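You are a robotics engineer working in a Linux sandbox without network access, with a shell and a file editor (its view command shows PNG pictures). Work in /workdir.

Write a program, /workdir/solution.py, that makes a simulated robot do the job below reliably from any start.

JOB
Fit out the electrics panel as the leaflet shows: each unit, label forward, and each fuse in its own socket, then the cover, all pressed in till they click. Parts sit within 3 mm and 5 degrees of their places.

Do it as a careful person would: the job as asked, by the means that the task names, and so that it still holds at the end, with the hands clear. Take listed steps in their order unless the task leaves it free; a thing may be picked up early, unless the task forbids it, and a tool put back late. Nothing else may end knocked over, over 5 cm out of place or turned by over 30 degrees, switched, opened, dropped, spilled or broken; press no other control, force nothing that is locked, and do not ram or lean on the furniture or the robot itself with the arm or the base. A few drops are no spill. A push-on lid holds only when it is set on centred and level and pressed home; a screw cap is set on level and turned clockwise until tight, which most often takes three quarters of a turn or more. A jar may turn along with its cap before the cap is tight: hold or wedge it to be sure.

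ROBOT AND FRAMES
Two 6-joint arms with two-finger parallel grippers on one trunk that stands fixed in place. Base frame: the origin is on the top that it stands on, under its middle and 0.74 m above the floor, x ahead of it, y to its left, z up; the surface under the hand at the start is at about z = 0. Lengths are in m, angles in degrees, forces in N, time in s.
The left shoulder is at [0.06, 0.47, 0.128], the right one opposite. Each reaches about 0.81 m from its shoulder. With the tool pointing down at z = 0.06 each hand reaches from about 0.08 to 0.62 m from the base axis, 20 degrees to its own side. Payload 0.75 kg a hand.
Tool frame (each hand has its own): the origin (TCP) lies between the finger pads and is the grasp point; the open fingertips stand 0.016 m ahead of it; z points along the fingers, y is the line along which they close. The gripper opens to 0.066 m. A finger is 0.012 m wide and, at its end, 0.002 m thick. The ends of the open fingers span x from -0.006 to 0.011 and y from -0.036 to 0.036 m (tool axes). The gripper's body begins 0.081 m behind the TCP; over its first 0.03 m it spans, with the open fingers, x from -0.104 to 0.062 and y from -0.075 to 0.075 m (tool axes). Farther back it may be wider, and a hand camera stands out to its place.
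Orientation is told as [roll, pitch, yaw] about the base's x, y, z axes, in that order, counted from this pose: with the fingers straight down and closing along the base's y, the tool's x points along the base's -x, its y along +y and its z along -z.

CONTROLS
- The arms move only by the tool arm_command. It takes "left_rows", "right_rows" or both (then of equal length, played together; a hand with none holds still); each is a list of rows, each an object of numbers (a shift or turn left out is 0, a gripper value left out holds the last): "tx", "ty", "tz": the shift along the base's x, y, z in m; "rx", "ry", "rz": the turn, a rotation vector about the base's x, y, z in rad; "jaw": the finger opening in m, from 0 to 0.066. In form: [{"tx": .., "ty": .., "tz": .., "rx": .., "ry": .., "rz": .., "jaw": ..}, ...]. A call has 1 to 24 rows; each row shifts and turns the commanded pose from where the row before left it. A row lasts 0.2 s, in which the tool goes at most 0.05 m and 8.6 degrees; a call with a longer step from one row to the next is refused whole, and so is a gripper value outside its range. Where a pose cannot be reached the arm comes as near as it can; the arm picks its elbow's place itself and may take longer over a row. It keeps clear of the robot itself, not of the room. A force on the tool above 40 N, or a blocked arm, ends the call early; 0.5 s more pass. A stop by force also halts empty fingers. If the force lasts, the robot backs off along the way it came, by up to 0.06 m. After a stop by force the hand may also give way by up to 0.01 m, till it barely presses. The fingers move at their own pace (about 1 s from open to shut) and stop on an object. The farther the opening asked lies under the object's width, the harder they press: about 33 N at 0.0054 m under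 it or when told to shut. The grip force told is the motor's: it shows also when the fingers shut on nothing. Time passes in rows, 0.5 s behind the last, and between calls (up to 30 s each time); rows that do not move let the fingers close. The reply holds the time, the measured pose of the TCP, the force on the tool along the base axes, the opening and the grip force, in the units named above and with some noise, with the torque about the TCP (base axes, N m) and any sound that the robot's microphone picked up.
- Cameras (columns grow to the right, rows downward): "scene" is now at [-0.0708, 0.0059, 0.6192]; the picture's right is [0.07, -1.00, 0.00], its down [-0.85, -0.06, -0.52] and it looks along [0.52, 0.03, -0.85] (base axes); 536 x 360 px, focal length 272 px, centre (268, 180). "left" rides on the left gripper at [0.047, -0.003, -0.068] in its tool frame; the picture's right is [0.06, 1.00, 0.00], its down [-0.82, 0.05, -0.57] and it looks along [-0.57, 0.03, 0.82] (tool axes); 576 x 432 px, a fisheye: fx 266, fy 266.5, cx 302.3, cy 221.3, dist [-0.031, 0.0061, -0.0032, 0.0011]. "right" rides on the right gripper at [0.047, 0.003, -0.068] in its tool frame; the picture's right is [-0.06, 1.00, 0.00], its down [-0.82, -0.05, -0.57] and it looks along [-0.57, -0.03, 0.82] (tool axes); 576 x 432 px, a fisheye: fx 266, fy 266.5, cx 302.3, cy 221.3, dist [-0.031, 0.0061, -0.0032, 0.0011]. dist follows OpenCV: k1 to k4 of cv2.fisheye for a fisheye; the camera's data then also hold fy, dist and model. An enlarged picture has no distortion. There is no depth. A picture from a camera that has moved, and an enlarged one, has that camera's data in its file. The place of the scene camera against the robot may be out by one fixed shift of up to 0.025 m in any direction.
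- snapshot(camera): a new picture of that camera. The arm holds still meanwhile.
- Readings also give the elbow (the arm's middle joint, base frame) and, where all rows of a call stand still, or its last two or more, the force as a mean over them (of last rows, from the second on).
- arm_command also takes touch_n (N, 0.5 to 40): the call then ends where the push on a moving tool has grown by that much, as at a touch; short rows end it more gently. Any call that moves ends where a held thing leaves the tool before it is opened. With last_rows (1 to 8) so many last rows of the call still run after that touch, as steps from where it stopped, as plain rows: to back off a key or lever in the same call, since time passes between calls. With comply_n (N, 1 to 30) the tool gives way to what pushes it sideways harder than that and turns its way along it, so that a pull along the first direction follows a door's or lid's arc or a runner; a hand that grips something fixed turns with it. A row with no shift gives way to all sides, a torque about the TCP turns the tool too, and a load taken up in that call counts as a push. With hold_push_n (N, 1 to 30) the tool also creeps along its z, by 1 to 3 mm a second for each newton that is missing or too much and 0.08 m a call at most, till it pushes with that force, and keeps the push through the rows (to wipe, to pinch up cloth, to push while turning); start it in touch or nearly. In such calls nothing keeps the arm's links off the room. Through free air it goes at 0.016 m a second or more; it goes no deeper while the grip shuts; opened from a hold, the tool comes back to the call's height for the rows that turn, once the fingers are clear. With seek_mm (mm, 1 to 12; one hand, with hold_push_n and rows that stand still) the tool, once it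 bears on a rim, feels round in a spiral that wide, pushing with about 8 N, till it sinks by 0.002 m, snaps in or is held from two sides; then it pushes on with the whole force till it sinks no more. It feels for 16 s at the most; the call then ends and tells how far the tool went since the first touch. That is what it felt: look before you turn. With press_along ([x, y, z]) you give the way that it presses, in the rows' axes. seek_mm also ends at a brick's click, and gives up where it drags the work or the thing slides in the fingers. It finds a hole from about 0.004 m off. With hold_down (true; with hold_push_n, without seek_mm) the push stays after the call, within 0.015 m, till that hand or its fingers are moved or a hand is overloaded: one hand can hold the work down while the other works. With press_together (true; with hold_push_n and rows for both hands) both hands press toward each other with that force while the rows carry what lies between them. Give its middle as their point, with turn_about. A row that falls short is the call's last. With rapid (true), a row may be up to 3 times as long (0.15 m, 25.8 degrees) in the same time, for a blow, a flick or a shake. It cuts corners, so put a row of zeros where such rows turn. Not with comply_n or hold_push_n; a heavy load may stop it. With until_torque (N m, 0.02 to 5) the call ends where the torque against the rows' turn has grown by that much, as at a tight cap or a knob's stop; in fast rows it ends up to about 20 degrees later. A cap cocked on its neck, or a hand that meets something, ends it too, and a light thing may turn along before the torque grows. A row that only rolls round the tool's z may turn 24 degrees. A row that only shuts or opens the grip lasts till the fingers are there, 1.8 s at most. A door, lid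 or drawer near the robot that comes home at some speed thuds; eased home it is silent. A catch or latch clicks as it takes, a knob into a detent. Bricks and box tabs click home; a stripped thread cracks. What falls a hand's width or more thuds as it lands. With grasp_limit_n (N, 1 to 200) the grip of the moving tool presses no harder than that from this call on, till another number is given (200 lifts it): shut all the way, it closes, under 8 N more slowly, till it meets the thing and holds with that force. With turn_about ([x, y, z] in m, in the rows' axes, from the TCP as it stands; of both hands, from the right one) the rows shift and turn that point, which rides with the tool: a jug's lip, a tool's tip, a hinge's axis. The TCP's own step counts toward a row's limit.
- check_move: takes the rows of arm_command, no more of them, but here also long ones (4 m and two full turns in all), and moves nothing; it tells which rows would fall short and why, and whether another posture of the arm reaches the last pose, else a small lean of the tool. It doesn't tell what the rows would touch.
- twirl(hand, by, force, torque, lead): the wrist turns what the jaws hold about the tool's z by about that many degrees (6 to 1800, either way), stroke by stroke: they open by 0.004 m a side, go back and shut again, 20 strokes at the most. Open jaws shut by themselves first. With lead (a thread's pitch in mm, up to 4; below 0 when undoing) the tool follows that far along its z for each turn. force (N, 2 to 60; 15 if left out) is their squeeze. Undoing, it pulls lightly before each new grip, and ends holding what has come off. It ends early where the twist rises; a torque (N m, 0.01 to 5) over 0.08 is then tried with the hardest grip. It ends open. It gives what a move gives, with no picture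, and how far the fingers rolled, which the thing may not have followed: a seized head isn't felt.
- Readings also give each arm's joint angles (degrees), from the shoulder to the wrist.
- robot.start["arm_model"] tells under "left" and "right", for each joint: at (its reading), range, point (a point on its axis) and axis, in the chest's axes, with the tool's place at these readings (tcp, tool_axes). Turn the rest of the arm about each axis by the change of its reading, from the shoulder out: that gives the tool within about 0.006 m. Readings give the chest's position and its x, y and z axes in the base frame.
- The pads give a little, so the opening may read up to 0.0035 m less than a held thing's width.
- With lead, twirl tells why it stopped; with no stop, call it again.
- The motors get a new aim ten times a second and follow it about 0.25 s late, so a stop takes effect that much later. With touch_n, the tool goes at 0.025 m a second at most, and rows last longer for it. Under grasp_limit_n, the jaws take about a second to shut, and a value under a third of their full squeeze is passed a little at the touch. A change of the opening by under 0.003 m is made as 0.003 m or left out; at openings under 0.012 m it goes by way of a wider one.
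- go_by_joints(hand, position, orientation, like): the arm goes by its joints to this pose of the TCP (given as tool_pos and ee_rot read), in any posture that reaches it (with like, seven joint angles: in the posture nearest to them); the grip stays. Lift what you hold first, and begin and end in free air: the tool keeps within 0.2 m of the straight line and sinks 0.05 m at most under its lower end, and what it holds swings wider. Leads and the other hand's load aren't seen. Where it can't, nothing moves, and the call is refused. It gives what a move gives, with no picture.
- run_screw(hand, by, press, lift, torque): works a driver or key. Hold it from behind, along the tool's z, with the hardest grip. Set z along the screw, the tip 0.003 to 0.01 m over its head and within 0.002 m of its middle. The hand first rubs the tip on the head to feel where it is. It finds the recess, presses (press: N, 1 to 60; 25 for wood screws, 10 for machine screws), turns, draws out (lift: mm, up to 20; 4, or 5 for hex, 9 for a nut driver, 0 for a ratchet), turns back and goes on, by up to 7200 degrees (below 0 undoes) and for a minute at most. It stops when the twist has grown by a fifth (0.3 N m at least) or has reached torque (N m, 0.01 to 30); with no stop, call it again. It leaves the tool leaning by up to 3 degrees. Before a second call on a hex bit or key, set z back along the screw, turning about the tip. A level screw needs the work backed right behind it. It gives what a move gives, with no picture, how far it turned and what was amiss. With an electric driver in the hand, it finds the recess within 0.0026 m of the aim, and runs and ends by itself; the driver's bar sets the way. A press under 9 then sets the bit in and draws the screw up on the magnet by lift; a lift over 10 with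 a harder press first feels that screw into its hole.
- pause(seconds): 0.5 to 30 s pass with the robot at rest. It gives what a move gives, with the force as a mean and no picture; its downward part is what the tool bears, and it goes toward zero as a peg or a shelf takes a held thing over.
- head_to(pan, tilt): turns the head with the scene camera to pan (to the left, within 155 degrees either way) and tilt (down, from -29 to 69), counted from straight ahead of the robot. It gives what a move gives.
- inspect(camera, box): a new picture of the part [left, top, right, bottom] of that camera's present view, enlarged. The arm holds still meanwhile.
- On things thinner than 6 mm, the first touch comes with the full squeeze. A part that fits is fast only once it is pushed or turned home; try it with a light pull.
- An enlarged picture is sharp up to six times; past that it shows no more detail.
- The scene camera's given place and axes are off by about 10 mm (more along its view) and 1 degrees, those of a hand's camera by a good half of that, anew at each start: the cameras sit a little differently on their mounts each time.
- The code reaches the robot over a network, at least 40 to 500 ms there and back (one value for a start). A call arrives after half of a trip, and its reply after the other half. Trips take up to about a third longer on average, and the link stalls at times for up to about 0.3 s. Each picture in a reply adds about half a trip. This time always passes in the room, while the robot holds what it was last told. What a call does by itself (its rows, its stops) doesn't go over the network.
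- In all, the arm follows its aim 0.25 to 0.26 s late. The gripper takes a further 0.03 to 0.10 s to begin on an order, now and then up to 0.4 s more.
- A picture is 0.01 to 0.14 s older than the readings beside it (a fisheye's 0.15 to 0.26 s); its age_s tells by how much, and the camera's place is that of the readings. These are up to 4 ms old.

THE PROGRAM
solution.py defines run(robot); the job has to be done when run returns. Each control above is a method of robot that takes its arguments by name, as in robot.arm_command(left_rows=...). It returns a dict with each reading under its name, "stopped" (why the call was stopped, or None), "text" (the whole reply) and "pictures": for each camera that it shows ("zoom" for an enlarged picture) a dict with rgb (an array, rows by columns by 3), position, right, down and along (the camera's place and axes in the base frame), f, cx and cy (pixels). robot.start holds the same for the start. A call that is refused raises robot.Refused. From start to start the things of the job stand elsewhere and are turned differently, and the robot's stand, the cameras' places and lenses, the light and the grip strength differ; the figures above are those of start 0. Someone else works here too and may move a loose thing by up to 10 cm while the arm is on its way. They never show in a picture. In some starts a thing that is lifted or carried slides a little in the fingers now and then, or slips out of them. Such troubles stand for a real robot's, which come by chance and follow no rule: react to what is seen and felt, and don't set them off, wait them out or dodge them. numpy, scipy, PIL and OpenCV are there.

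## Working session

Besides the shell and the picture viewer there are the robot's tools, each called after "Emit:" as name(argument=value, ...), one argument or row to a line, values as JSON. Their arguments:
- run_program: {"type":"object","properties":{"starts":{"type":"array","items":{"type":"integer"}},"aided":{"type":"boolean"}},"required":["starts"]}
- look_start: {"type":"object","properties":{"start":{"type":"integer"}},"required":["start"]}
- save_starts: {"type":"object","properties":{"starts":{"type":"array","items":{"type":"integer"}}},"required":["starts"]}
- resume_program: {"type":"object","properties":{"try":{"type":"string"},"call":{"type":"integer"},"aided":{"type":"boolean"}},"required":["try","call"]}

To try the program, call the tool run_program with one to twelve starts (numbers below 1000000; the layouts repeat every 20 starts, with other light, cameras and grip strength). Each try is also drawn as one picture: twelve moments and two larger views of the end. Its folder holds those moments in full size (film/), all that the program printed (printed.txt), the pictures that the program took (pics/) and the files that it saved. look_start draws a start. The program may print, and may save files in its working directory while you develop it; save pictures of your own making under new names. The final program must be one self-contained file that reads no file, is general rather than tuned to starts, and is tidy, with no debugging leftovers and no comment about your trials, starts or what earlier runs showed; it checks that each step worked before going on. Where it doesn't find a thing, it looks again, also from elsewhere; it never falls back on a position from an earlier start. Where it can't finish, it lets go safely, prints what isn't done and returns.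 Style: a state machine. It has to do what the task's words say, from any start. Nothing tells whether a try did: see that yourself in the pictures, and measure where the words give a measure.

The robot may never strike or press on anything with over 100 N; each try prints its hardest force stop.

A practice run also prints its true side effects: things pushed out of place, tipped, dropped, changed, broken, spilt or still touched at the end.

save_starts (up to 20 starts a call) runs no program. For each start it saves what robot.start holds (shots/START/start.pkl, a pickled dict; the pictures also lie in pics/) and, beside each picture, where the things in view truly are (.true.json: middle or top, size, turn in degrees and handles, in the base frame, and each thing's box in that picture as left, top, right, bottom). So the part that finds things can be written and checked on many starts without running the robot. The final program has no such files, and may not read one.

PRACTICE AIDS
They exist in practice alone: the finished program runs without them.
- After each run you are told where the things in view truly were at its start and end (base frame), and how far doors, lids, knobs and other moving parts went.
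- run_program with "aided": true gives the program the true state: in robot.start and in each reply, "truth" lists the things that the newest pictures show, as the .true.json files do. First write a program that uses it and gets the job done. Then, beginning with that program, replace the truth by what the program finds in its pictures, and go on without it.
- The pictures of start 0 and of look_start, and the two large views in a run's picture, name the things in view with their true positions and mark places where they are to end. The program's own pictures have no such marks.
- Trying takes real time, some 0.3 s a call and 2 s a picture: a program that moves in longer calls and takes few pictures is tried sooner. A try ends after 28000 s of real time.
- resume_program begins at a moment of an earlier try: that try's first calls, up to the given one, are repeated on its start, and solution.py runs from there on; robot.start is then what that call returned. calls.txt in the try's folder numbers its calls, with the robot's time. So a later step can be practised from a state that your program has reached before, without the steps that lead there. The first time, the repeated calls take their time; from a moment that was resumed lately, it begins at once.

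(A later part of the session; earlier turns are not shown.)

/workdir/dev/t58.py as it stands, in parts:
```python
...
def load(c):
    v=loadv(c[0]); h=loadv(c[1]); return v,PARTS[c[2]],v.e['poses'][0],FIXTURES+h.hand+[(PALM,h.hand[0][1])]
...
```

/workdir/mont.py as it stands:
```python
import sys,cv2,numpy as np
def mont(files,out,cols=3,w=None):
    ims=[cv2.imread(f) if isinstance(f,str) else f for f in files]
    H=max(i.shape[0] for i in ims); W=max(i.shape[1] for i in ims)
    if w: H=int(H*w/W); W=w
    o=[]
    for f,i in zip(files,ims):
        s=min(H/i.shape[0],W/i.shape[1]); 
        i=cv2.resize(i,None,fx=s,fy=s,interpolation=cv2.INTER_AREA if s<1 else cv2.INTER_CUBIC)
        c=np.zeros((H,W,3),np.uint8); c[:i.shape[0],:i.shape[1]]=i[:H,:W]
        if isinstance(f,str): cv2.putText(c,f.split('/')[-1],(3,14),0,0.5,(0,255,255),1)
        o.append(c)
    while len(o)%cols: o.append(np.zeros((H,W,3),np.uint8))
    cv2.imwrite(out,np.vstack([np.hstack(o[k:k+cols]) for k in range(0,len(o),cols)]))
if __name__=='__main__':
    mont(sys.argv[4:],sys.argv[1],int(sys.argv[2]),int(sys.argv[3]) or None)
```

```bash
cd /workdir; cat src/d_vision.py | sed -n 330,705p
```

```text
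        u, v = np.round(outline.pixels).astype(int).T
        for spread in (-1, 0, 1):
            known[(normal_bins(outline.normal) + spread) % NORMALS, v, u] = 1
    return maps * (1 - np.array([cv2.dilate(m, np.ones((7, 7), np.uint8)) for m in known]))


@functools.lru_cache(maxsize=3)
def templates(part, distance):
    """A part as seen from all round: its poses in the camera's frame, and the weight that each gives to each clue."""
    scale, side = part.radius / (SPAN - 1) / CELL, 2 * SPAN + 1
    camera = View(dict(rgb=np.zeros((PATCH, PATCH, 3)), f=distance / scale, cx=PATCH / 2, cy=PATCH / 2,
                       position=np.zeros(3), right=EX, down=EY, along=EZ))
    grid = np.mgrid[-SPAN:SPAN + 1, -SPAN:SPAN + 1][::-1].reshape(2, -1).T
    rolls = np.arange(36) * 10 * DEG
    poses, columns, values = [], [], []
    for k in range(360):
        tilt, heading = np.arccos(1 - (2 * k + 1) / 360), k * 2.39996 % (2 * np.pi)
        if heading > np.pi and not part.keyed:
            continue
        T = shift(z=distance) @ spin(1, tilt) @ spin(2, heading) @ shift(*-part.middle)
        outline = Outline(camera, part.shape, T, (), 6, part.clear)
        _, hit, colour, _ = trace([(part.shape, T)], np.zeros(3), camera.rays(camera.centre + grid * CELL))
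        inside = (hit == 0).reshape(side, side).astype(np.uint8)
        rim = (cv2.dilate(inside, np.ones((5, 5), np.uint8)) > cv2.dilate(inside, np.ones((3, 3), np.uint8))).ravel()
        body = (hit == 0) & (colour == part.colour).all(1)
        pale = (hit == 0) & ~body
        even = grid.sum(1) % 2 == 0
        areas = [(body & even, NORMALS, 0.5), (rim & even, NORMALS, -0.5), (pale, NORMALS + 1, 0.3 * min(pale.sum() / 25, 1)),
                 (rim & ~even, NORMALS + 1, -0.3)]
        spots = np.vstack([(outline.pixels - camera.centre) / CELL] + [grid[mask] for mask, _, _ in areas])
        weight = np.concatenate([outline.trust / outline.trust.sum()]
                                + [np.full(m.sum(), w / max(m.sum(), 1)) for m, _, w in areas])
        plain = np.concatenate([np.full(m.sum(), channel) for m, channel, _ in areas])
        for R in spin(2, rolls):
            u, v = np.clip(np.round(spots @ R[:2, :2].T).astype(int) + SPAN, 0, side - 1).T
            columns.append(((np.r_[normal_bins(outline.normal @ R[:2, :2].T), plain] * side + v) * side + u).astype(np.int16))
            values.append(weight)
            poses.append(R @ T)
    matrix = csr_matrix((np.concatenate(values, dtype=np.float32), np.concatenate(columns), np.cumsum([0, *map(len, values)])),
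                        (len(poses), (NORMALS + 2) * side * side))
    return np.array(poses), matrix


def alike(part, A, B, distance, degrees, strict=False):
    """Whether two poses of a part differ by less than that. Its look-alike turns count only if strict."""
    twins = part.twins[:1] if strict else part.twins
    return (np.linalg.norm(apply(A, part.middle) - apply(B, part.middle)) < distance
            and max(np.trace((A @ twin)[:3, :3].T @ B[:3, :3]) for twin in twins) > 1 + 2 * np.cos(degrees * DEG))


def patch_for(part, view, point, known):
    """The part of a view round a point at the scale of a part's templates, with its colour maps."""
    patch = facing(view, point, part.radius / (SPAN - 1) / CELL)
    patch.colours = colour_maps(part, patch, known)
    return patch


def guess_poses(part, patch, point, known, count):
    """The poses of a part near a point that match a patch best."""
    maps = blank_known(edge_maps(patch, 0.7 if part.clear else 1.5, 4), patch, known)
    maps = [cv2.GaussianBlur(cv2.dilate(m, np.ones((CELL, CELL), np.uint8)), (0, 0), 1.5) for m in maps]
    maps = [m - cv2.blur(m, (41, 41)) for m in maps] + [cv2.blur(m, (CELL, CELL)) for m in patch.colours]
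    cells = PATCH // 2 + CELL * np.arange(-SPAN - SLACK, SPAN + SLACK + 1)
    maps = np.array(maps, np.float32)[:, cells[:, None], cells]
    shifts = 2 * SLACK + 1
    clues = np.lib.stride_tricks.sliding_window_view(maps, (shifts, shifts), (1, 2)).reshape(-1, shifts * shifts)
    distance = np.linalg.norm(point - patch.T[:3, 3])
    near = 0.14 if distance < 0.28 else 0.6
    poses, matrix = templates(part, near)
    scores = matrix @ clues
    guesses = []
    for k in np.argsort(-scores.max(1))[:30 * count]:
        offset = (np.array(divmod(scores[k].argmax(), shifts))[::-1] - SLACK) * CELL
        T = swing(patch, patch.centre, offset) @ patch.T @ shift(z=distance - near) @ poses[k]
        if not any(alike(part, T, other, 0.3 * part.radius, 17) for other in guesses):
            guesses.append(T)
            if len(guesses) == count:
                break
    return guesses


def firm(bodies):
    """Those of some bodies that a part may lie on: the station and the units in their seats."""
    seats = [HERE] + [part.seat for part in PARTS if part.keyed]
    return [(shape, T) for shape, T in bodies if any(np.array_equal(T, seat) for seat in seats)]


def set_down(part, T, eye, supports):
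    """Slides a part along the line of sight to the farthest place where it can lie."""
    ray = unit(apply(T, part.middle) - eye)
    T = shift(*ray * apply(T, part.shape.corners)[:, 2].min() / -ray[2]) @ T
    for _ in range(20):
        sunk = -clearance((part.shape, T), supports, 0)
        if sunk < 0.0015:
            break
        T = shift(*-ray * sunk) @ T
    return T


def colour_match(part, T, patch, known):
    """How well the colours in and round a part's outline agree with it, from 0 to 1."""
    pixels = pixel_grid(patch, CELL)
    _, which, colour, _ = trace([(part.shape, T)] + known, patch.T[:3, 3], patch.rays(pixels).reshape(-1, 3))
    body, pale = (m[::CELL, ::CELL].ravel() for m in patch.colours)
    inside = which == 0
    rim = cv2.dilate(inside.reshape(pixels.shape[:2]).astype(np.uint8), np.ones((5, 5), np.uint8)).ravel() > inside
    own = inside & (colour == part.colour).all(1)

    def contrast(values, where):
        return values[where].sum() / (where.sum() + 5) - values[rim].sum() / (rim.sum() + 5)

    return 0.6 * contrast(body, own) + 0.4 * contrast(pale, inside & ~own) if part.keyed else contrast(body, own)


def about_middle(part, info):
    """Tells information on the middle of a part in the part's own frame."""
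    A = adjoint(shift(*-part.middle))
    return A.T @ info @ A


def distance_known(part, T, eye, tolerance):
    """The information that a part's distance from an eye is known to a tolerance."""
    along = np.r_[unit(apply(inv(T), eye) - part.middle), 0, 0, 0]
    return about_middle(part, np.outer(along, along) / tolerance ** 2)


def refine(part, T, patch, known, resting=True, play=(20, 12)):
    """Fits a part to a patch from a pose that may be out by play (mm, degrees). The merit counts edges and colours."""
    eye = patch.T[:3, 3]
    for last, reaches in enumerate(((8, 5), (4, 2))):
        T = set_down(part, T, eye, firm(known[1:])) if resting and last else T
        tolerance = (0.003 if last else 0.01) if resting else np.inf
        if part.stands and (not resting or (last and T[2, 2] < 0.9)):
            tolerance = PINNED
        info = about_middle(part, weights(*play)) + distance_known(part, T, eye, tolerance)
        fit = fit_pose([patch], part.shape, T, known, (T, info), reaches, 4.0, part.clear)
        T = fit.T
    fit.merit = fit.score * min(fit.count / 60, 1) + colour_match(part, T, patch, known)
    if resting:
        # The edges of the clear cover suit a mirrored pose too, which is told by its steep lean.
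        level = np.abs(T[2, :3]).max()
        fit.merit += 0.06 * (level > 0.999) - 0.1 * (part.clear and level < 0.89)
    return fit


def fit_flat(part, T, patch, known):
    """Fits a part that lies flat on the side that is lowest at T."""
    up = np.sign(T[2, :3]) * (np.arange(3) == np.abs(T[2, :3]).argmax())
    T = T @ shift(*part.middle) @ pose(rot(np.cross(up, T[2, :3]))) @ shift(*-part.middle)
    return refine(part, T, patch, known, True, (20, np.where(up, 12, 0.4)))


def fit_standing(part, stand, patch, known):
    """Fits a fuse that stands upright in a holder. Seen edge on, its tilt doesn't show, so this pose is favoured."""
    fit = fit_pose([patch], part.shape, stand, known, (stand, weights((3, 3, 0.1), (0.3, 0.1, 3))), (26, 13, 6, 3))
    fit.merit = 1.2 * (fit.score + colour_match(part, fit.T, patch, known))
    return fit


def nearby(part, T, patch, known):
    """A pose of a part, and that pose slid across a patch to where its edges match best."""
    outline = Outline(patch, part.shape, T, known, 3, part.clear)
    shifts = best_shifts(slide(patch, outline, 40, 2), 2, 3) if len(outline.pixels) > 20 else []
    return [T] + [swing(patch, patch.centre, offset) @ T for _, offset in shifts]


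def search_part(part, view, point, known, guesses=(), resting=True, count=12, favour=0.05):
    """Fits of a part near a point in a view, the best first. Those that bear out a guess are favoured."""
    patch = patch_for(part, view, point, known)
    starts = [start for T in guesses for start in nearby(part, T, patch, known)]
    starts += guess_poses(part, patch, point, known, count) if count else []
    fits = sorted((refine(part, T, patch, known, resting) for T in starts), key=lambda fit: -fit.merit)
    fits += [refine(part, fit.T @ part.flip, patch, known, resting) for fit in fits[:2] if count and not part.clear]
    fits.sort(key=lambda fit: -fit.merit)
    fits += [fit_flat(part, fit.T, patch, known) for fit in fits[:3] if resting and np.abs(fit.T[2, :3]).max() > 0.9]
    fits += [fit_standing(part, T, patch, known) for T in part.stands if np.linalg.norm(apply(T, part.middle) - point) < 0.02]
    degrees = 30 if part.clear else 12
    return sorted(fits, key=lambda fit: -fit.merit - favour * any(alike(part, fit.T, T, 0.01, degrees) for T in guesses))


def fit_offered(part, view, T, known):
    """Fits a part that a hand, not the view's own, holds at about T."""
    patch = patch_for(part, view, apply(T, part.middle), known)
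    fits = [refine(part, start, patch, known, False, (2, 0.6)) for start in nearby(part, T, patch, known)]
    return max(fits, key=lambda fit: fit.merit - np.dot((12, 0.02), gap(fit.T, T)))


def upright(part, T):
    """A pose of a resting part. The cover looks much the same upside down, and is taken to be the right way up."""
    return T @ part.flip if part.clear and T[2, 2] < -0.5 else T


def peaks(part, view, cue):
    """The places where a cue in a view is strongest over an area of a part's size, each after its strength."""
    rays = view.rays(pixel_grid(view, 3))
    places = view.T[:3, 3] + rays * (0.02 - view.T[2, 3]) / rays[..., 2:]
    size = 0.4 * part.radius * view.f / np.linalg.norm(places[len(places) // 2].mean(0) - view.T[:3, 3])
    cue = cv2.GaussianBlur(cue.astype(np.float32), (0, 0), size)[::3, ::3]
    top = (cue >= cv2.dilate(cue, np.ones((5, 5), np.uint8))) & (cue > 0.01)
    return list(zip(cue[top], places[top]))


def at_station(point):
    return -0.32 < point[0] < 0.27 and abs(point[1]) < 0.46


def strongest(part, found):
    """The places of some peaks that lie at the station, the strongest first."""
    chosen = []
    for _, place in sorted(found, key=lambda f: -f[0])[:80]:
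        if at_station(place) and all(np.linalg.norm(place - other) > 0.5 * part.radius for other in chosen):
            chosen.append(place)
    return chosen


def hints(part, views, known):
    """Places where a part may lie, judged by its colour. known starts with the fixtures."""
    found = []
    for view in views:
        which = body_map(view, known)[0]
        body, pale = colour_maps(part, view, known)
        free = np.select([which == 2, (which >= 0) & (which < len(FIXTURES))], [0.15, 1.0])
        if part.keyed:
            edges = cv2.blur(blank_known(edge_maps(view, 2.0, 3), view, known).max(0), (5, 5))
            table = cv2.dilate((which == 0).astype(np.uint8), np.ones((7, 7), np.uint8)) * likeness(tones(GREY), part.colour)
            body = body * (1 - table + 4 * np.maximum(edges - 0.1, 0)) + pale * edges
        found += peaks(part, view, free * body)
    return strongest(part, found)


def difference(view, before, arms):
    """A view whose picture tells how much the scene has changed since an earlier view of the same kind, the arms apart."""
    change = tones(view.smooth) - tones(before.smooth)
    free = cv2.erode((body_map(view, arms)[0] < 0).astype(np.uint8), np.ones((25, 25), np.uint8))
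    view = copy.copy(view)
    view.smooth = free * np.linalg.norm(change - np.median(change, (0, 1)), axis=2)
    return view


def changes(part, change):
    """The places where a difference is greatest."""
    return strongest(part, peaks(part, change, np.clip(change.smooth - 0.05, 0, 0.3)))


def find_leaflet(view):
    """The pose of the leaflet, which stands behind the station."""
    fits = []
    for x, y in itertools.product((0.14, 0.19), (-0.12, 0, 0.12)):
        outline = Outline(view, LEAFLET, shift(x, y), FIXTURES, 3)
        for _, offset in best_shifts(slide(view, outline, 24, 2), 2, 3):
            T = shift(*on_table(view.T[:3, 3], apply(swing(view, outline.pixels.mean(0), offset), (x, y, 0))))
            fit = fit_pose([view], LEAFLET, T, FIXTURES, (T, weights((30, 30, 0.5), (0.1, 2, 5))), (10, 5, 3))
            rim = Outline(view, LEAFLET, fit.T, FIXTURES, 3)
            step = (view.sample((rim.pixels + 2 * rim.normal)[None]) - view.sample((rim.pixels - 2 * rim.normal)[None]))[0]
            paler = (step * unit(rim.sides[:, 1] - rim.sides[:, 0])).sum(1)
            fits.append((fit.score + np.clip(paler / 80, 0, 1).mean(), fit.T))
    return max(fits, key=lambda f: f[0])[1]


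def nearest_twin(part, T, like):
    """Of the poses of a part whose body looks as at T, the one that is most like another pose."""
    R = like[:3, :3].T @ T[:3, :3]
    if part.round:
        return T @ spin(2, np.arctan2(R[0, 1] - R[1, 0], R[0, 0] + R[1, 1]))
    turns = part.twins + [twin @ part.flip for twin in part.twins if part.clear]
    return T @ max(turns, key=lambda twin: np.trace(R @ twin[:3, :3]))


def rib_shows(part, T, view):
    """How much paler the place of the end of a unit's key rib looks than the places on both sides of it."""
    spot = part.rib + np.mgrid[-0.4:0.41:0.4, -0.8:0.81:0.4, 0:1].reshape(3, -1).T * MM
    places = np.add.outer(np.arange(-2, 3) * 0.3, (0, -3.5, 3.5)).reshape(-1, 1, 1) * MM * EY + spot
    level = tones(view.sample(view.project(apply(T, places))).mean(1))[:, 2].reshape(-1, 3)
    return max(np.max(level[:, 0] - level[:, 1:].max(1)), 0)


def find_key(part, T, view, known):
    """Which way a unit's key points, by where its plug, rib and label show. Gives its pose and how clear that is."""
    patch = patch_for(part, view, apply(T, part.middle), known)
    eye, pixels = patch.T[:3, 3], pixel_grid(patch, 2).reshape(-1, 2)
    rays, seen = patch.rays(pixels), tones(patch.smooth)[::2, ::2].reshape(-1, 3)
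    free = trace(known, eye, rays)[0] > np.linalg.norm(apply(T, part.middle) - eye) + part.radius
    poses = [refine(part, T @ twin, patch, known, False).T if part.round else T @ twin for twin in part.twins]
    colours = np.array([trace([(part.shape, P)], eye, rays)[2] for P in poses])
    body, pale = ((colours == colour).all(2) & free for colour in (part.colour, IVORY))
    if min(pale.all(0).sum(), body.all(0).sum()) < 20:
        return T, 0.0
    dark, light = (np.median(seen[where.all(0)], 0) for where in (body, pale))
    paleness = np.clip(2.2 * (seen - dark) @ (light - dark) / ((light - dark) @ (light - dark)) - 0.65, -0.5, 0.5)
    signs = [rib_shows(part, P, view) + 0.5 * (not part.round and label_shows(part, P, view, known) > 0) for P in poses]

    def lead(i, j):
        votes = (pale[i] & body[j]) * 1.0 - (pale[j] & body[i])
        return votes @ paleness / (np.abs(votes).sum() + 15) + 0.25 * (signs[i] - signs[j])

    margins = [min(lead(i, j) for j, other in enumerate(poses) if gap(P, other)[1] > 45) for i, P in enumerate(poses)]
    note("key", part.name, np.array(margins), np.array(signs))
    return poses[np.argmax(margins)], max(margins)


def read_lettering(part, T, view):
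    """Turns the round unit about its axis to suit the word on its top. Gives that pose, or None if unclear."""
    top = shift(z=part.heights[1])
    if angle(T[:3, 2], view.T[:3, 3] - apply(T @ top, np.zeros(3))) > 68:
        return None
    grid = np.mgrid[-120:121, -120:121][::-1].transpose(1, 2, 0) * 0.1 * MM
    face = view.sample(view.project(apply(T @ top, np.dstack([grid, grid[..., 0] * 0])))).sum(2) + 10
    ink = 1 - face / cv2.morphologyEx(face, cv2.MORPH_CLOSE, np.ones((21, 21), np.uint8))
    turns = spin(2, np.arange(720) * 0.5 * DEG)
    u, v = np.round(turns[:, :2, :2] @ LETTERING.T * 10 + 120).astype(int).transpose(1, 0, 2)
    scores = np.max([ink[v + dv, u + du].mean(1) for du in range(-14, 15, 2) for dv in range(-14, 15, 2)], 0)
    best = scores.argmax()
    rival = np.roll(scores, -best)[40:-40].max()
    note("lettering", best / 2, scores[best], rival)
    return T @ turns[best] if scores[best] - rival > 0.2 * (scores[best] + 0.15) else None


def label_shows(part, T, view, known):
    """Whether the place of a unit's label looks more like paper than the face above and below it: 1, -1, or 0 if unclear."""
    eye, centre, half = view.T[:3, 3], part.label.mean(0), np.ptp(part.label, axis=0) / 2
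    across, up = np.mgrid[-0.9:0.91:0.06, -0.8:0.81:0.2].reshape(2, -1)
    levels = []
    for z in (up * half[2], half[2] + 0.0012 * (up + 1.8), -half[2] - 0.0012 * (up + 1.8)):
        points = apply(T, centre + np.c_[0 * z, across * half[1], z])
        pixels = view.project(points)
        free = view.holds(pixels) & (trace(known, eye, unit(points - eye))[0] > np.linalg.norm(points - eye, axis=1))
        paper = tones(view.sample(pixels[None])[0]) @ unit(tones(PAPER) - tones(part.colour))
        levels.append(np.median(paper[free]) if free.mean() > 0.4 else np.nan)
    if angle(-T[:3, 0], eye - apply(T, centre)) > 68:
        return 0
    return int(levels[0] - np.fmax(*levels[1:]) > 0.35) - int(levels[0] - np.min(levels[1:]) < 0.15)


def read_label(part, T, view, known):
    """Turns a unit about its axis to suit where its label shows or is missing. Gives that pose, or None if unclear."""
    votes = np.array([label_shows(part, T @ twin, view, known) for twin in part.twins])
    note("label", votes)
    return T @ part.twins[votes.argmax()] if (votes == votes.max()).sum() == 1 else None


def lift_shadows(view, colour):
    """A copy of a view in which all that has the hue of a vivid colour is lit up."""
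    hue, seen = tones(colour)[:2], (tones(view.smooth) - view.cast)[..., :2]
    view = copy.copy(view)
    if hue @ hue > VIVID:
        along, across = np.moveaxis(seen @ np.array([hue, hue[::-1] * (1, -1)]).T / (hue @ hue), -1, 0)
        own = np.clip((along - 0.4) / 0.35, 0, 1) * np.clip(3 - 5 * np.abs(across) / np.maximum(along, 0.1), 0, 1)
        view.rgb = view.smooth = (view.smooth + 0.55 * own[..., None] * colour).astype(np.float32)
    return view


def fit_held(part, view, known, thorough=False):
    """Fits the part that a view's own hand holds. It may have slid or swung between the fingers, but rarely far."""
    arm, view = view.arm, lift_shadows(view, part.colour) if part.stands else view
    T, A, pinch = arm.tool() @ arm.held, adjoint(arm.held), arm.tool() @ shift(*CONTACT)
    patch = patch_for(part, view, apply(T, part.middle), known)
    small = bool(part.stands)  # The swing of a fuse hardly shows.

    def fitted(slide, reaches, play):
        start = pinch @ slide @ inv(pinch) @ T
        loose = A.T @ weights((play, 0.7, play), (0.3, 0.03, 0.3) if small else (1.5, 2 * play, 1.5)) @ A
        if small and arm.opening > 0.01:
            loose += distance_known(part, start, view.T[:3, 3], PINNED)
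        fit = fit_pose([view], part.shape, start, known, (start, loose), reaches, 4.0, part.clear)
        distance, turned = gap(pinch, fit.T @ inv(T) @ pinch)
        fit.merit = fit.score + colour_match(part, fit.T, patch, known) - (6 * distance + 0.002 * turned) * (3 if small else 1)
        return fit

    slides = [HERE] + [shift(*0.005 * way) for way in (EX, -EX, EZ, -EZ)]
    slides += [turn(EY, a) for a in (-30, -14, 14, 30) if thorough or not small] + [turn(EX, a) for a in (-14, 14) if part.clear]
    if thorough and not small:
        found = [nearest_twin(part, fit.T, T) for fit in search_part(part, view, apply(T, part.middle), known, [], False)[:4]]
        slides += [inv(pinch) @ P @ inv(T) @ pinch for P in found]
    fits = [fitted(HERE, (6, 3), 1)] + [fitted(slide, (28, 14, 7, 3), 5) for slide in slides]
    note("   slid?", [f.merit for f in fits])
    return max(fits, key=lambda fit: fit.merit)
```

```bash
cd /workdir; ls runs/040_start325/pics | sed -n '/^66[89]\|^67[0-6]/p' | tr '\n' ' '; sed -n 1,329p src/d_vision.py | grep -n "^def \|^class " ; cat src/c_models.py | head -81
```

```text
670_zoom.json 670_zoom.png 672_zoom.json 672_zoom.png 673_zoom.json 673_zoom.png 675_zoom.json 675_zoom.png 676_zoom.json 676_zoom.png 7:class View:
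52:def tones(rgb):
58:def lit(colour, normal):
63:class Outline:
147:class Fit:
155:def fit_pose(views, shape, T, others=(), prior=None, reaches=(8, 3), spacing=4.0, see_through=False):
181:def slide(view, outline, reach, step):
192:def best_shifts(scores, step, count):
200:def swing(view, pixel, offset):
208:def place_camera(views, others, known, reaches):
217:def locate(view, others):
240:def balance(view, others):
249:def likeness(seen, colour):
260:def pixel_grid(view, step=1):
264:def body_map(view, bodies):
271:def colour_maps(part, view, known):
292:def facing(view, point, scale):
307:def normal_bins(normals):
311:def edge_maps(view, level, length):
325:def blank_known(maps, view, bodies):


# ---------------------------------------------------------------- the things in the room (mm)

WOOD, BROWN, GREY, SLATE, NAVY = (185, 150, 105), (115, 75, 45), (130, 130, 132), (85, 85, 90), (65, 88, 120)
IVORY, BLACK, RUBBER, PAPER = (225, 220, 208), (45, 45, 47), (38, 38, 40), (215, 210, 205)
RED, BLUE, YELLOW, ORANGE = (210, 60, 55), (60, 110, 210), (230, 200, 50), (225, 120, 50)
BOARD_TOP, DECK_TOP, SOCKET_TOP = 14, 40, 53
HERE = np.eye(4)


def collar(x, y, half_x, half_y, wall, z0, z1, colour, chamfer=0.0, slot=0.0):
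    """Four walls round a hole, the front one with a slot for a key."""
    profile = [(0, z0), (0, z1), (wall, z0), (wall - chamfer, z1), (wall, z1 - chamfer)]
    sides = [((1, 1), (1, -1)), ((1, 1), (-1, 1)), ((1, -1), (-1, -1))] + ([] if slot else [((-1, 1), (-1, -1))])
    walls = [[(x + i * (half_x - d), y + j * (half_y - d), z) for d, z in profile for i, j in side] for side in sides]
    if slot:
        walls += [[(x - half_x + d, y + j * v, z) for d, z in profile for v in (slot, half_y - d)] for j in (1, -1)]
    return [Solid(corners, colour) for corners in walls]


def slab(x, y, half_x, half_y, z0, z1, colour, trust=1.0):
    return box(x - half_x, x + half_x, y - half_y, y + half_y, z0, z1, colour, trust)


def make_panel():
    solids = [prism(rounded(0, 0, 70, 112, 8), BOARD_TOP, 23.8, NAVY), prism(rounded(0, 0, 61, 104, 5), 23, DECK_TOP, SLATE, 0),
              box(60, 71, -35, 98, 22, 38, BLACK, 0), slab(-22, -36, 16.5, 42.5, DECK_TOP, 44.7, BLACK, 0.5),
              prism(rounded(-22, -36, 14, 40, 2, 2), DECK_TOP, 51.9, BLACK, 0.5)]
    for x, y, half_x, half_y in ((30, 62, 10.5, 18.5), (30, -14, 11.5, 14.5), (30, -74, 12.5, 12.5), (-26, 68, 9, 11.5)):
        solids += collar(x, y, half_x, half_y, 3.2, DECK_TOP, SOCKET_TOP, IVORY, 1.2, 2.4)
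    for y, colour in ((-10, RED), (-36, BLUE), (-62, YELLOW)):
        solids += [slab(-22, y, 10.4, 3.7, 51, 51.95, IVORY), slab(-48, y, 5.5, 9, DECK_TOP - 1, DECK_TOP + 0.1, colour)]
    return Shape(solids)


TABLE = (Shape([box(-600, 500, -750, 750, -40, 0, GREY, 0)]), HERE)
WALL = (Shape([box(385, 450, -900, 900, -40, 700, BLACK, 0)]), HERE)
BOARD = (Shape([slab(0, 0, 139.6, 299.7, 0, BOARD_TOP - 0.4, WOOD)]), HERE)
PANEL = (make_panel(), HERE)
NESTS = [(Shape(collar(*nest, 5.2, BOARD_TOP - 0.4, 26.7, BROWN)), HERE)
         for nest in ((60, 180, 16.1, 16.8), (-15, 245, 15.1, 17.1), (60, -205, 20.8, 15.1), (-25, -255, 13.8, 13.6))]
HOLDERS = [(Shape(collar(x, y, 12.8, 6.1, 5.2, BOARD_TOP - 0.4, 25.9, BROWN)), HERE)
           for x, y in ((-80, -160), (-15, 165), (-80, -205))]
STANDS = [shift(*(holder.low + holder.high)[:2] / 2, 0.0195) for holder, _ in HOLDERS]
FIXTURES = [TABLE, BOARD, PANEL] + NESTS + HOLDERS
STATION = Shape([solid for shape, _ in FIXTURES for solid in shape.solids])
LEAFLET = Shape([Solid([(x + d, y, z) for x, z in ((0, 0), (135, 265)) for y in (-210, 210) for d in (0, 3)], PAPER)])
MAST = Solid([(x, y, z) for x, z in ((-100, 0), (22, 0), (22, 130), (-10, 340), (-100, 340)) for y in (-22, 22)], BLACK, 0)
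TRUNK = [Shape([MAST, prism(rounded(0, 0, 50, 50, 50, 3), 0, 20, BLACK, 0)])] + [
    Shape([prism(rounded(60, y, 112, 112, 66, 1), 0, 20, BLACK, 0), prism(rounded(60, y, 72, 72, 72, 3), 0, 110, BLACK, 0)])
    for y in (-470, 470)]


def finger_solids(opening):
    solids = []
    for side in (1, -1):
        tip = [(x, y, 16) for x in (-1.5, 8.5) for y in (-0.1, 1.5)] + [(x, y, -35) for x in (-20.6, 18.2) for y in (5.1, 24.6)]
        root = [(x, y, z) for x0, x1, z in ((-22, 19, -32), (-29, 31, -48), (-26, 28, -62), (-25, 20, -81))
                for x in (x0, x1) for y in (4.6 if z > -40 else 1.5, 25)]
        for corners, trust in ((tip, 1), (root, 0)):
            solids.append(Solid([(x, side * (y + opening / 2), z) for x, y, z in corners], RUBBER, trust))
    return solids


@functools.cache
def fingers_at(tenths):
    return Shape(finger_solids(tenths / 10))


def fingers(opening):
    """The two fingers in the tool frame at an opening in m."""
    return fingers_at(int(round(opening / MM * 10)))


PALM = Shape([box(-26, 26, -75, 75, -112, -81, RUBBER, 0), box(-35, 30, -38, 38, -150, -100, RUBBER, 0),
              box(20, 66, -16, 16, -95, -58, RUBBER, 0), box(-114, -58, -27, 27, -142, -92, RUBBER, 0),
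              box(-75, -20, -18, 18, -148, -112, RUBBER, 0)])
# The upper arm, the two halves of the forearm and the wrist, each in the frame of the joint that it follows.
LINKS = {1: Shape([box(-25, 25, -32, 32, 130, 320, RUBBER, 0)]), 2: Shape([box(-25, 25, -32, 32, -25, 200, RUBBER, 0)]),
         3: Shape([box(-24, 24, -42, 42, 0, 118, RUBBER, 0)]), 4: Shape([box(-35, 35, -32, 32, -18, 65, RUBBER, 0)])}
```

```bash
cd /workdir; python mont.py tmp/m.png 2 900 runs/040_start325/pics/670_zoom.png runs/040_start325/pics/672_zoom.png runs/040_start325/pics/673_zoom.png runs/040_start325/pics/675_zoom.png
```

```text
(no output)
```

View /workdir/tmp/m.png

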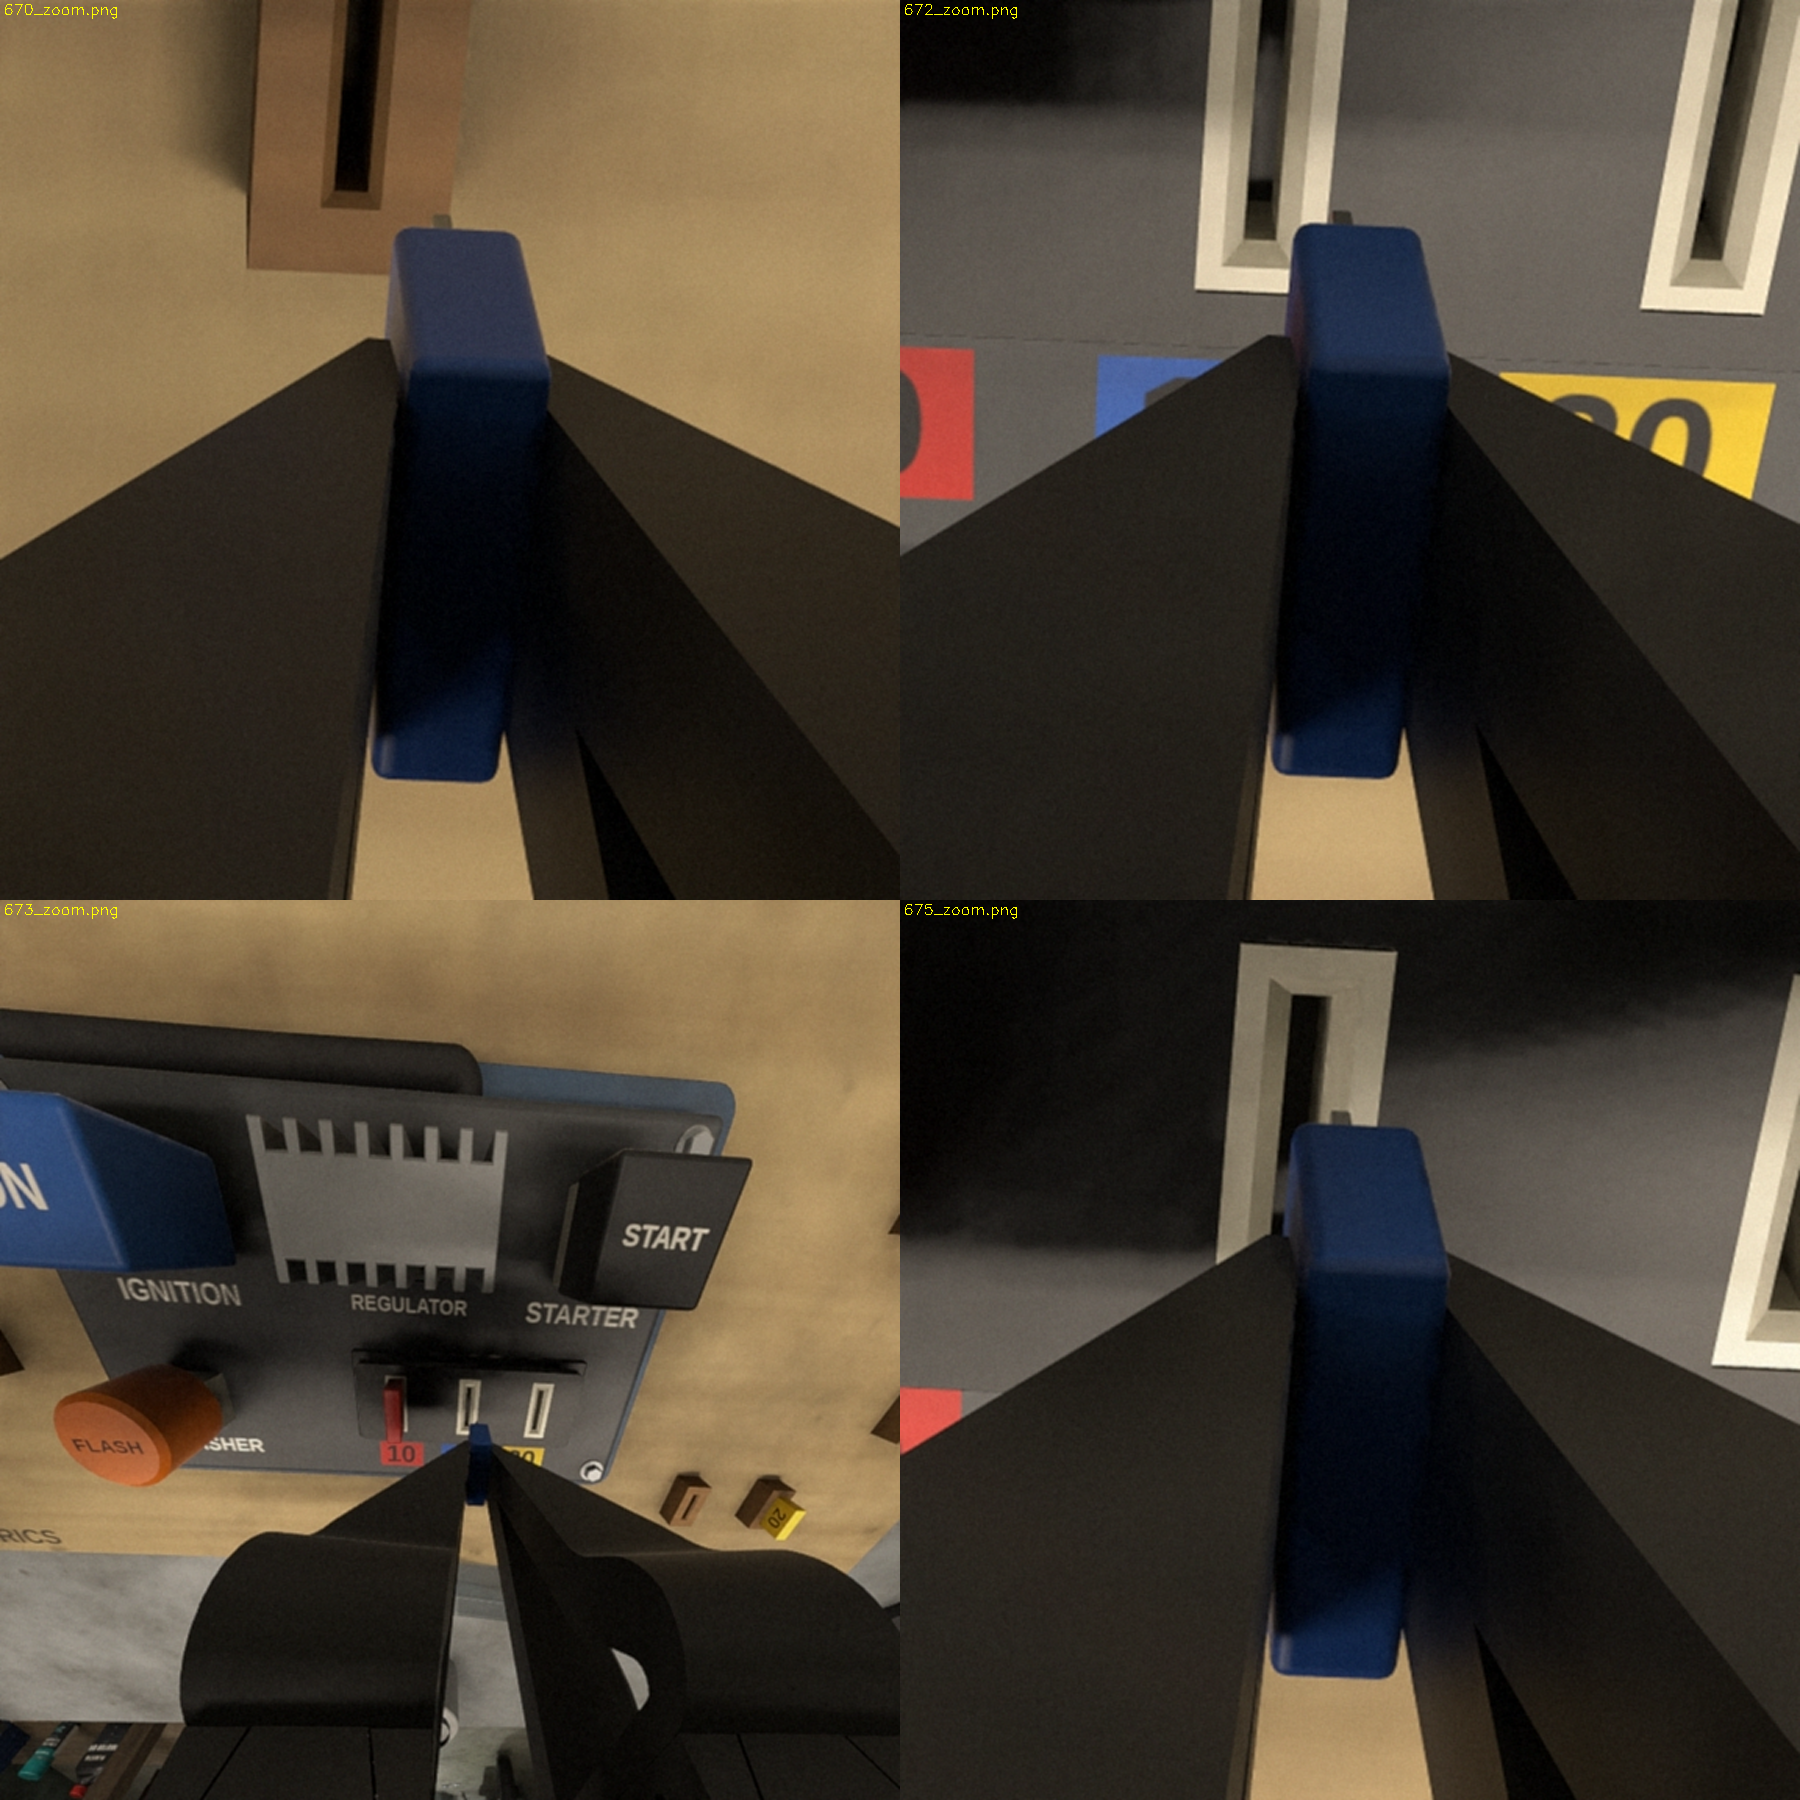

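```bash
cd /workdir; sed -n 668,690p runs/040_start325/calls.txt | cut -c1-200; cat dev/t53.py | head -40; ls runs/040_start325/pics | wc -l
```

```text
668 1352.4 s arm_command
669 1352.7 s inspect
670 1353.1 s inspect
671 1353.8 s inspect
672 1355.4 s inspect
673 1355.7 s inspect
674 1356.0 s inspect
675 1356.4 s inspect
676 1357.5 s inspect
677 1359.9 s inspect
678 1362.4 s inspect
679 1365.2 s inspect
680 1367.6 s inspect
681 1370.2 s inspect
682 1372.6 s inspect
683 1373.8 s inspect
684 1376.0 s inspect
685 1378.3 s inspect
686 1387.8 s arm_command
687 1388.0 s inspect
688 1394.9 s arm_command
689 1395.1 s inspect
690 1395.4 s inspect
# redo the check fits on pictures of unaided runs
from core import *
import json,io,glob
DEV['out']=io.StringIO()
def pic(d,n,cam='zoom'):
    j=json.load(open('%s/pics/%03d_%s.json'%(d,n,cam))); j['rgb']=cv2.imread('%s/pics/%03d_%s.png'%(d,n,cam))[:,:,::-1]; return j
def scene_pose(d):
    class R:
        start=dict(pictures=dict(scene=pic(d,0,'scene'))); k=[5,6]
        def head_to(s,**a): return {}
        def inspect(s,**a): return dict(pictures=dict(zoom=pic(d,s.k.pop(0))))
    rig=Rig.__new__(Rig); rig.robot=R(); rig.find_station(50); return rig.scene_pose
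def check(view,part,placed):
    known=FIXTURES+[(p.shape,p.seat) for p in placed if p is not part]
    view.T=place_camera([view],[(p.shape,p.seat) for p in placed+[part]],weights(3,0.3),(8,4,2)).T
    prior=(part.seat,weights((0.5,0.5,8),2))
    return known,[fit_pose([view],part.shape,part.seat@shift(z=z),known,prior,(6,3,2),3.0,part.clear) for z in np.arange(0,part.travel+0.002,0.003)]
CASES={'runs/037_start310':[208,237,264,315],'runs/038_start314':[230,259,288,341,367,394,441,654],'runs/038_start318':[214,239,268,318,347,379,429,766]}
if __name__=='__main__':
  ims=[]
  for d,ns in CASES.items():
    T=scene_pose(d)
    for n in ns:
        v=View(pic(d,n)); v.T=T; part=PARTS[1]
        known,fits=check(v,part,PARTS[:1]); f=max(fits,key=lambda f:f.score)
        print(d[-3:],n,['%.2f/%.1f'%(f.score,(f.T-part.seat)[2,3]/MM) for f in fits],tw(inv(part.seat)@f.T))
        im=draw(v,[(part.shape,f.T)],known,scale=2,spacing=4,crop=(apply(part.seat,part.middle),130),gain=1.4); cv2.putText(im,'%s %d'%(d[-3:],n),(3,14),0,.5,(0,255,255),1); ims.append(im)
  mont(ims,'tmp/m.png',5)
966
```

```bash
cd /workdir; cat > dev/t62.py <<'E'
# which pictures are scene tiles?
import json,glob,sys,os
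d=sys.argv[1]; lo,hi=int(sys.argv[2]),int(sys.argv[3])
for f in sorted(glob.glob(d+'/pics/*.json')):
    if 'true' in f: continue
    n=int(os.path.basename(f).split('_')[0])
    if lo<=n<=hi:
        j=json.load(open(f)); print(os.path.basename(f),[round(x,2) for x in j['position']],[round(x,2) for x in j['along']],round(j['f']),round(j['cx']),round(j['cy']))
E
python dev/t62.py runs/040_start325 725 770
```

```text
728_zoom.json [-0.06, -0.0, 0.63] [0.64, -0.0, -0.77] 1257 300 -11
729_zoom.json [-0.06, -0.0, 0.63] [0.64, -0.0, -0.77] 357 278 87
730_zoom.json [-0.06, -0.0, 0.63] [0.64, -0.0, -0.77] 1257 -215 -193
731_zoom.json [-0.06, -0.0, 0.63] [0.64, -0.0, -0.77] 586 42 -78
732_zoom.json [-0.06, -0.0, 0.63] [0.64, -0.0, -0.77] 587 530 -78
733_zoom.json [-0.06, -0.0, 0.63] [0.64, -0.0, -0.77] 773 42 113
734_zoom.json [-0.06, -0.0, 0.63] [0.64, -0.0, -0.77] 774 530 113
735_zoom.json [-0.06, -0.0, 0.63] [0.64, -0.0, -0.77] 1257 660 -145
736_zoom.json [-0.06, -0.0, 0.63] [0.64, -0.0, -0.77] 1257 -127 -172
737_zoom.json [-0.06, -0.0, 0.63] [0.64, -0.0, -0.77] 1257 179 -45
738_zoom.json [-0.06, -0.0, 0.63] [0.64, -0.0, -0.77] 1257 650 -217
739_zoom.json [-0.06, -0.0, 0.63] [0.64, -0.0, -0.77] 1257 -220 -218
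740_zoom.json [-0.06, -0.0, 0.63] [0.64, -0.0, -0.77] 1256 75 -278
741_zoom.json [-0.06, -0.0, 0.63] [0.64, -0.0, -0.77] 1256 -15 114
742_zoom.json [-0.06, -0.0, 0.63] [0.64, -0.0, -0.77] 1256 -171 56
743_zoom.json [-0.06, -0.0, 0.63] [0.64, -0.0, -0.77] 1256 553 -252
744_zoom.json [-0.06, -0.0, 0.63] [0.64, -0.0, -0.77] 1257 358 -265
746_zoom.json [0.22, -0.28, 0.19] [-0.09, -0.04, -1.0] 354 264 492
748_zoom.json [-0.06, -0.0, 0.63] [0.64, -0.0, -0.77] 357 278 87
749_zoom.json [-0.06, -0.0, 0.63] [0.64, -0.0, -0.77] 586 42 -78
750_zoom.json [-0.06, -0.0, 0.63] [0.64, -0.0, -0.77] 587 530 -78
751_zoom.json [-0.06, -0.0, 0.63] [0.64, -0.0, -0.77] 773 42 113
752_zoom.json [-0.06, -0.0, 0.63] [0.64, -0.0, -0.77] 774 530 113
753_zoom.json [-0.06, -0.0, 0.63] [0.64, -0.0, -0.77] 1257 660 -145
754_zoom.json [-0.06, -0.0, 0.63] [0.64, -0.0, -0.77] 1257 179 -45
755_zoom.json [-0.06, -0.0, 0.63] [0.64, -0.0, -0.77] 1257 81 -278
756_zoom.json [-0.06, -0.0, 0.63] [0.64, -0.0, -0.77] 1256 -171 56
757_zoom.json [-0.06, -0.0, 0.63] [0.64, -0.0, -0.77] 1256 -15 114
758_zoom.json [-0.06, -0.0, 0.63] [0.64, -0.0, -0.77] 1256 553 -252
759_zoom.json [-0.06, -0.0, 0.63] [0.64, -0.0, -0.77] 1257 358 -265
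760_zoom.json [-0.06, -0.0, 0.63] [0.64, -0.0, -0.77] 1256 19 26
761_zoom.json [-0.06, -0.0, 0.63] [0.64, -0.0, -0.77] 1257 -127 -172
763_zoom.json [-0.06, -0.0, 0.63] [0.64, -0.0, -0.77] 1257 -220 -218
765_zoom.json [0.16, -0.0, 0.22] [0.49, -0.63, -0.6] 374 255 500
767_zoom.json [-0.06, -0.0, 0.63] [0.64, -0.0, -0.77] 357 278 87
768_zoom.json [-0.06, -0.0, 0.63] [0.64, -0.0, -0.77] 586 42 -78
769_zoom.json [-0.06, -0.0, 0.63] [0.64, -0.0, -0.77] 587 530 -78
770_zoom.json [-0.06, -0.0, 0.63] [0.64, -0.0, -0.77] 773 42 113
```

```bash
cd /workdir; P=runs/040_start325/pics; python mont.py tmp/m.png 2 900 $P/729_zoom.png $P/731_zoom.png $P/732_zoom.png $P/740_zoom.png
```

```text
(no output)
```

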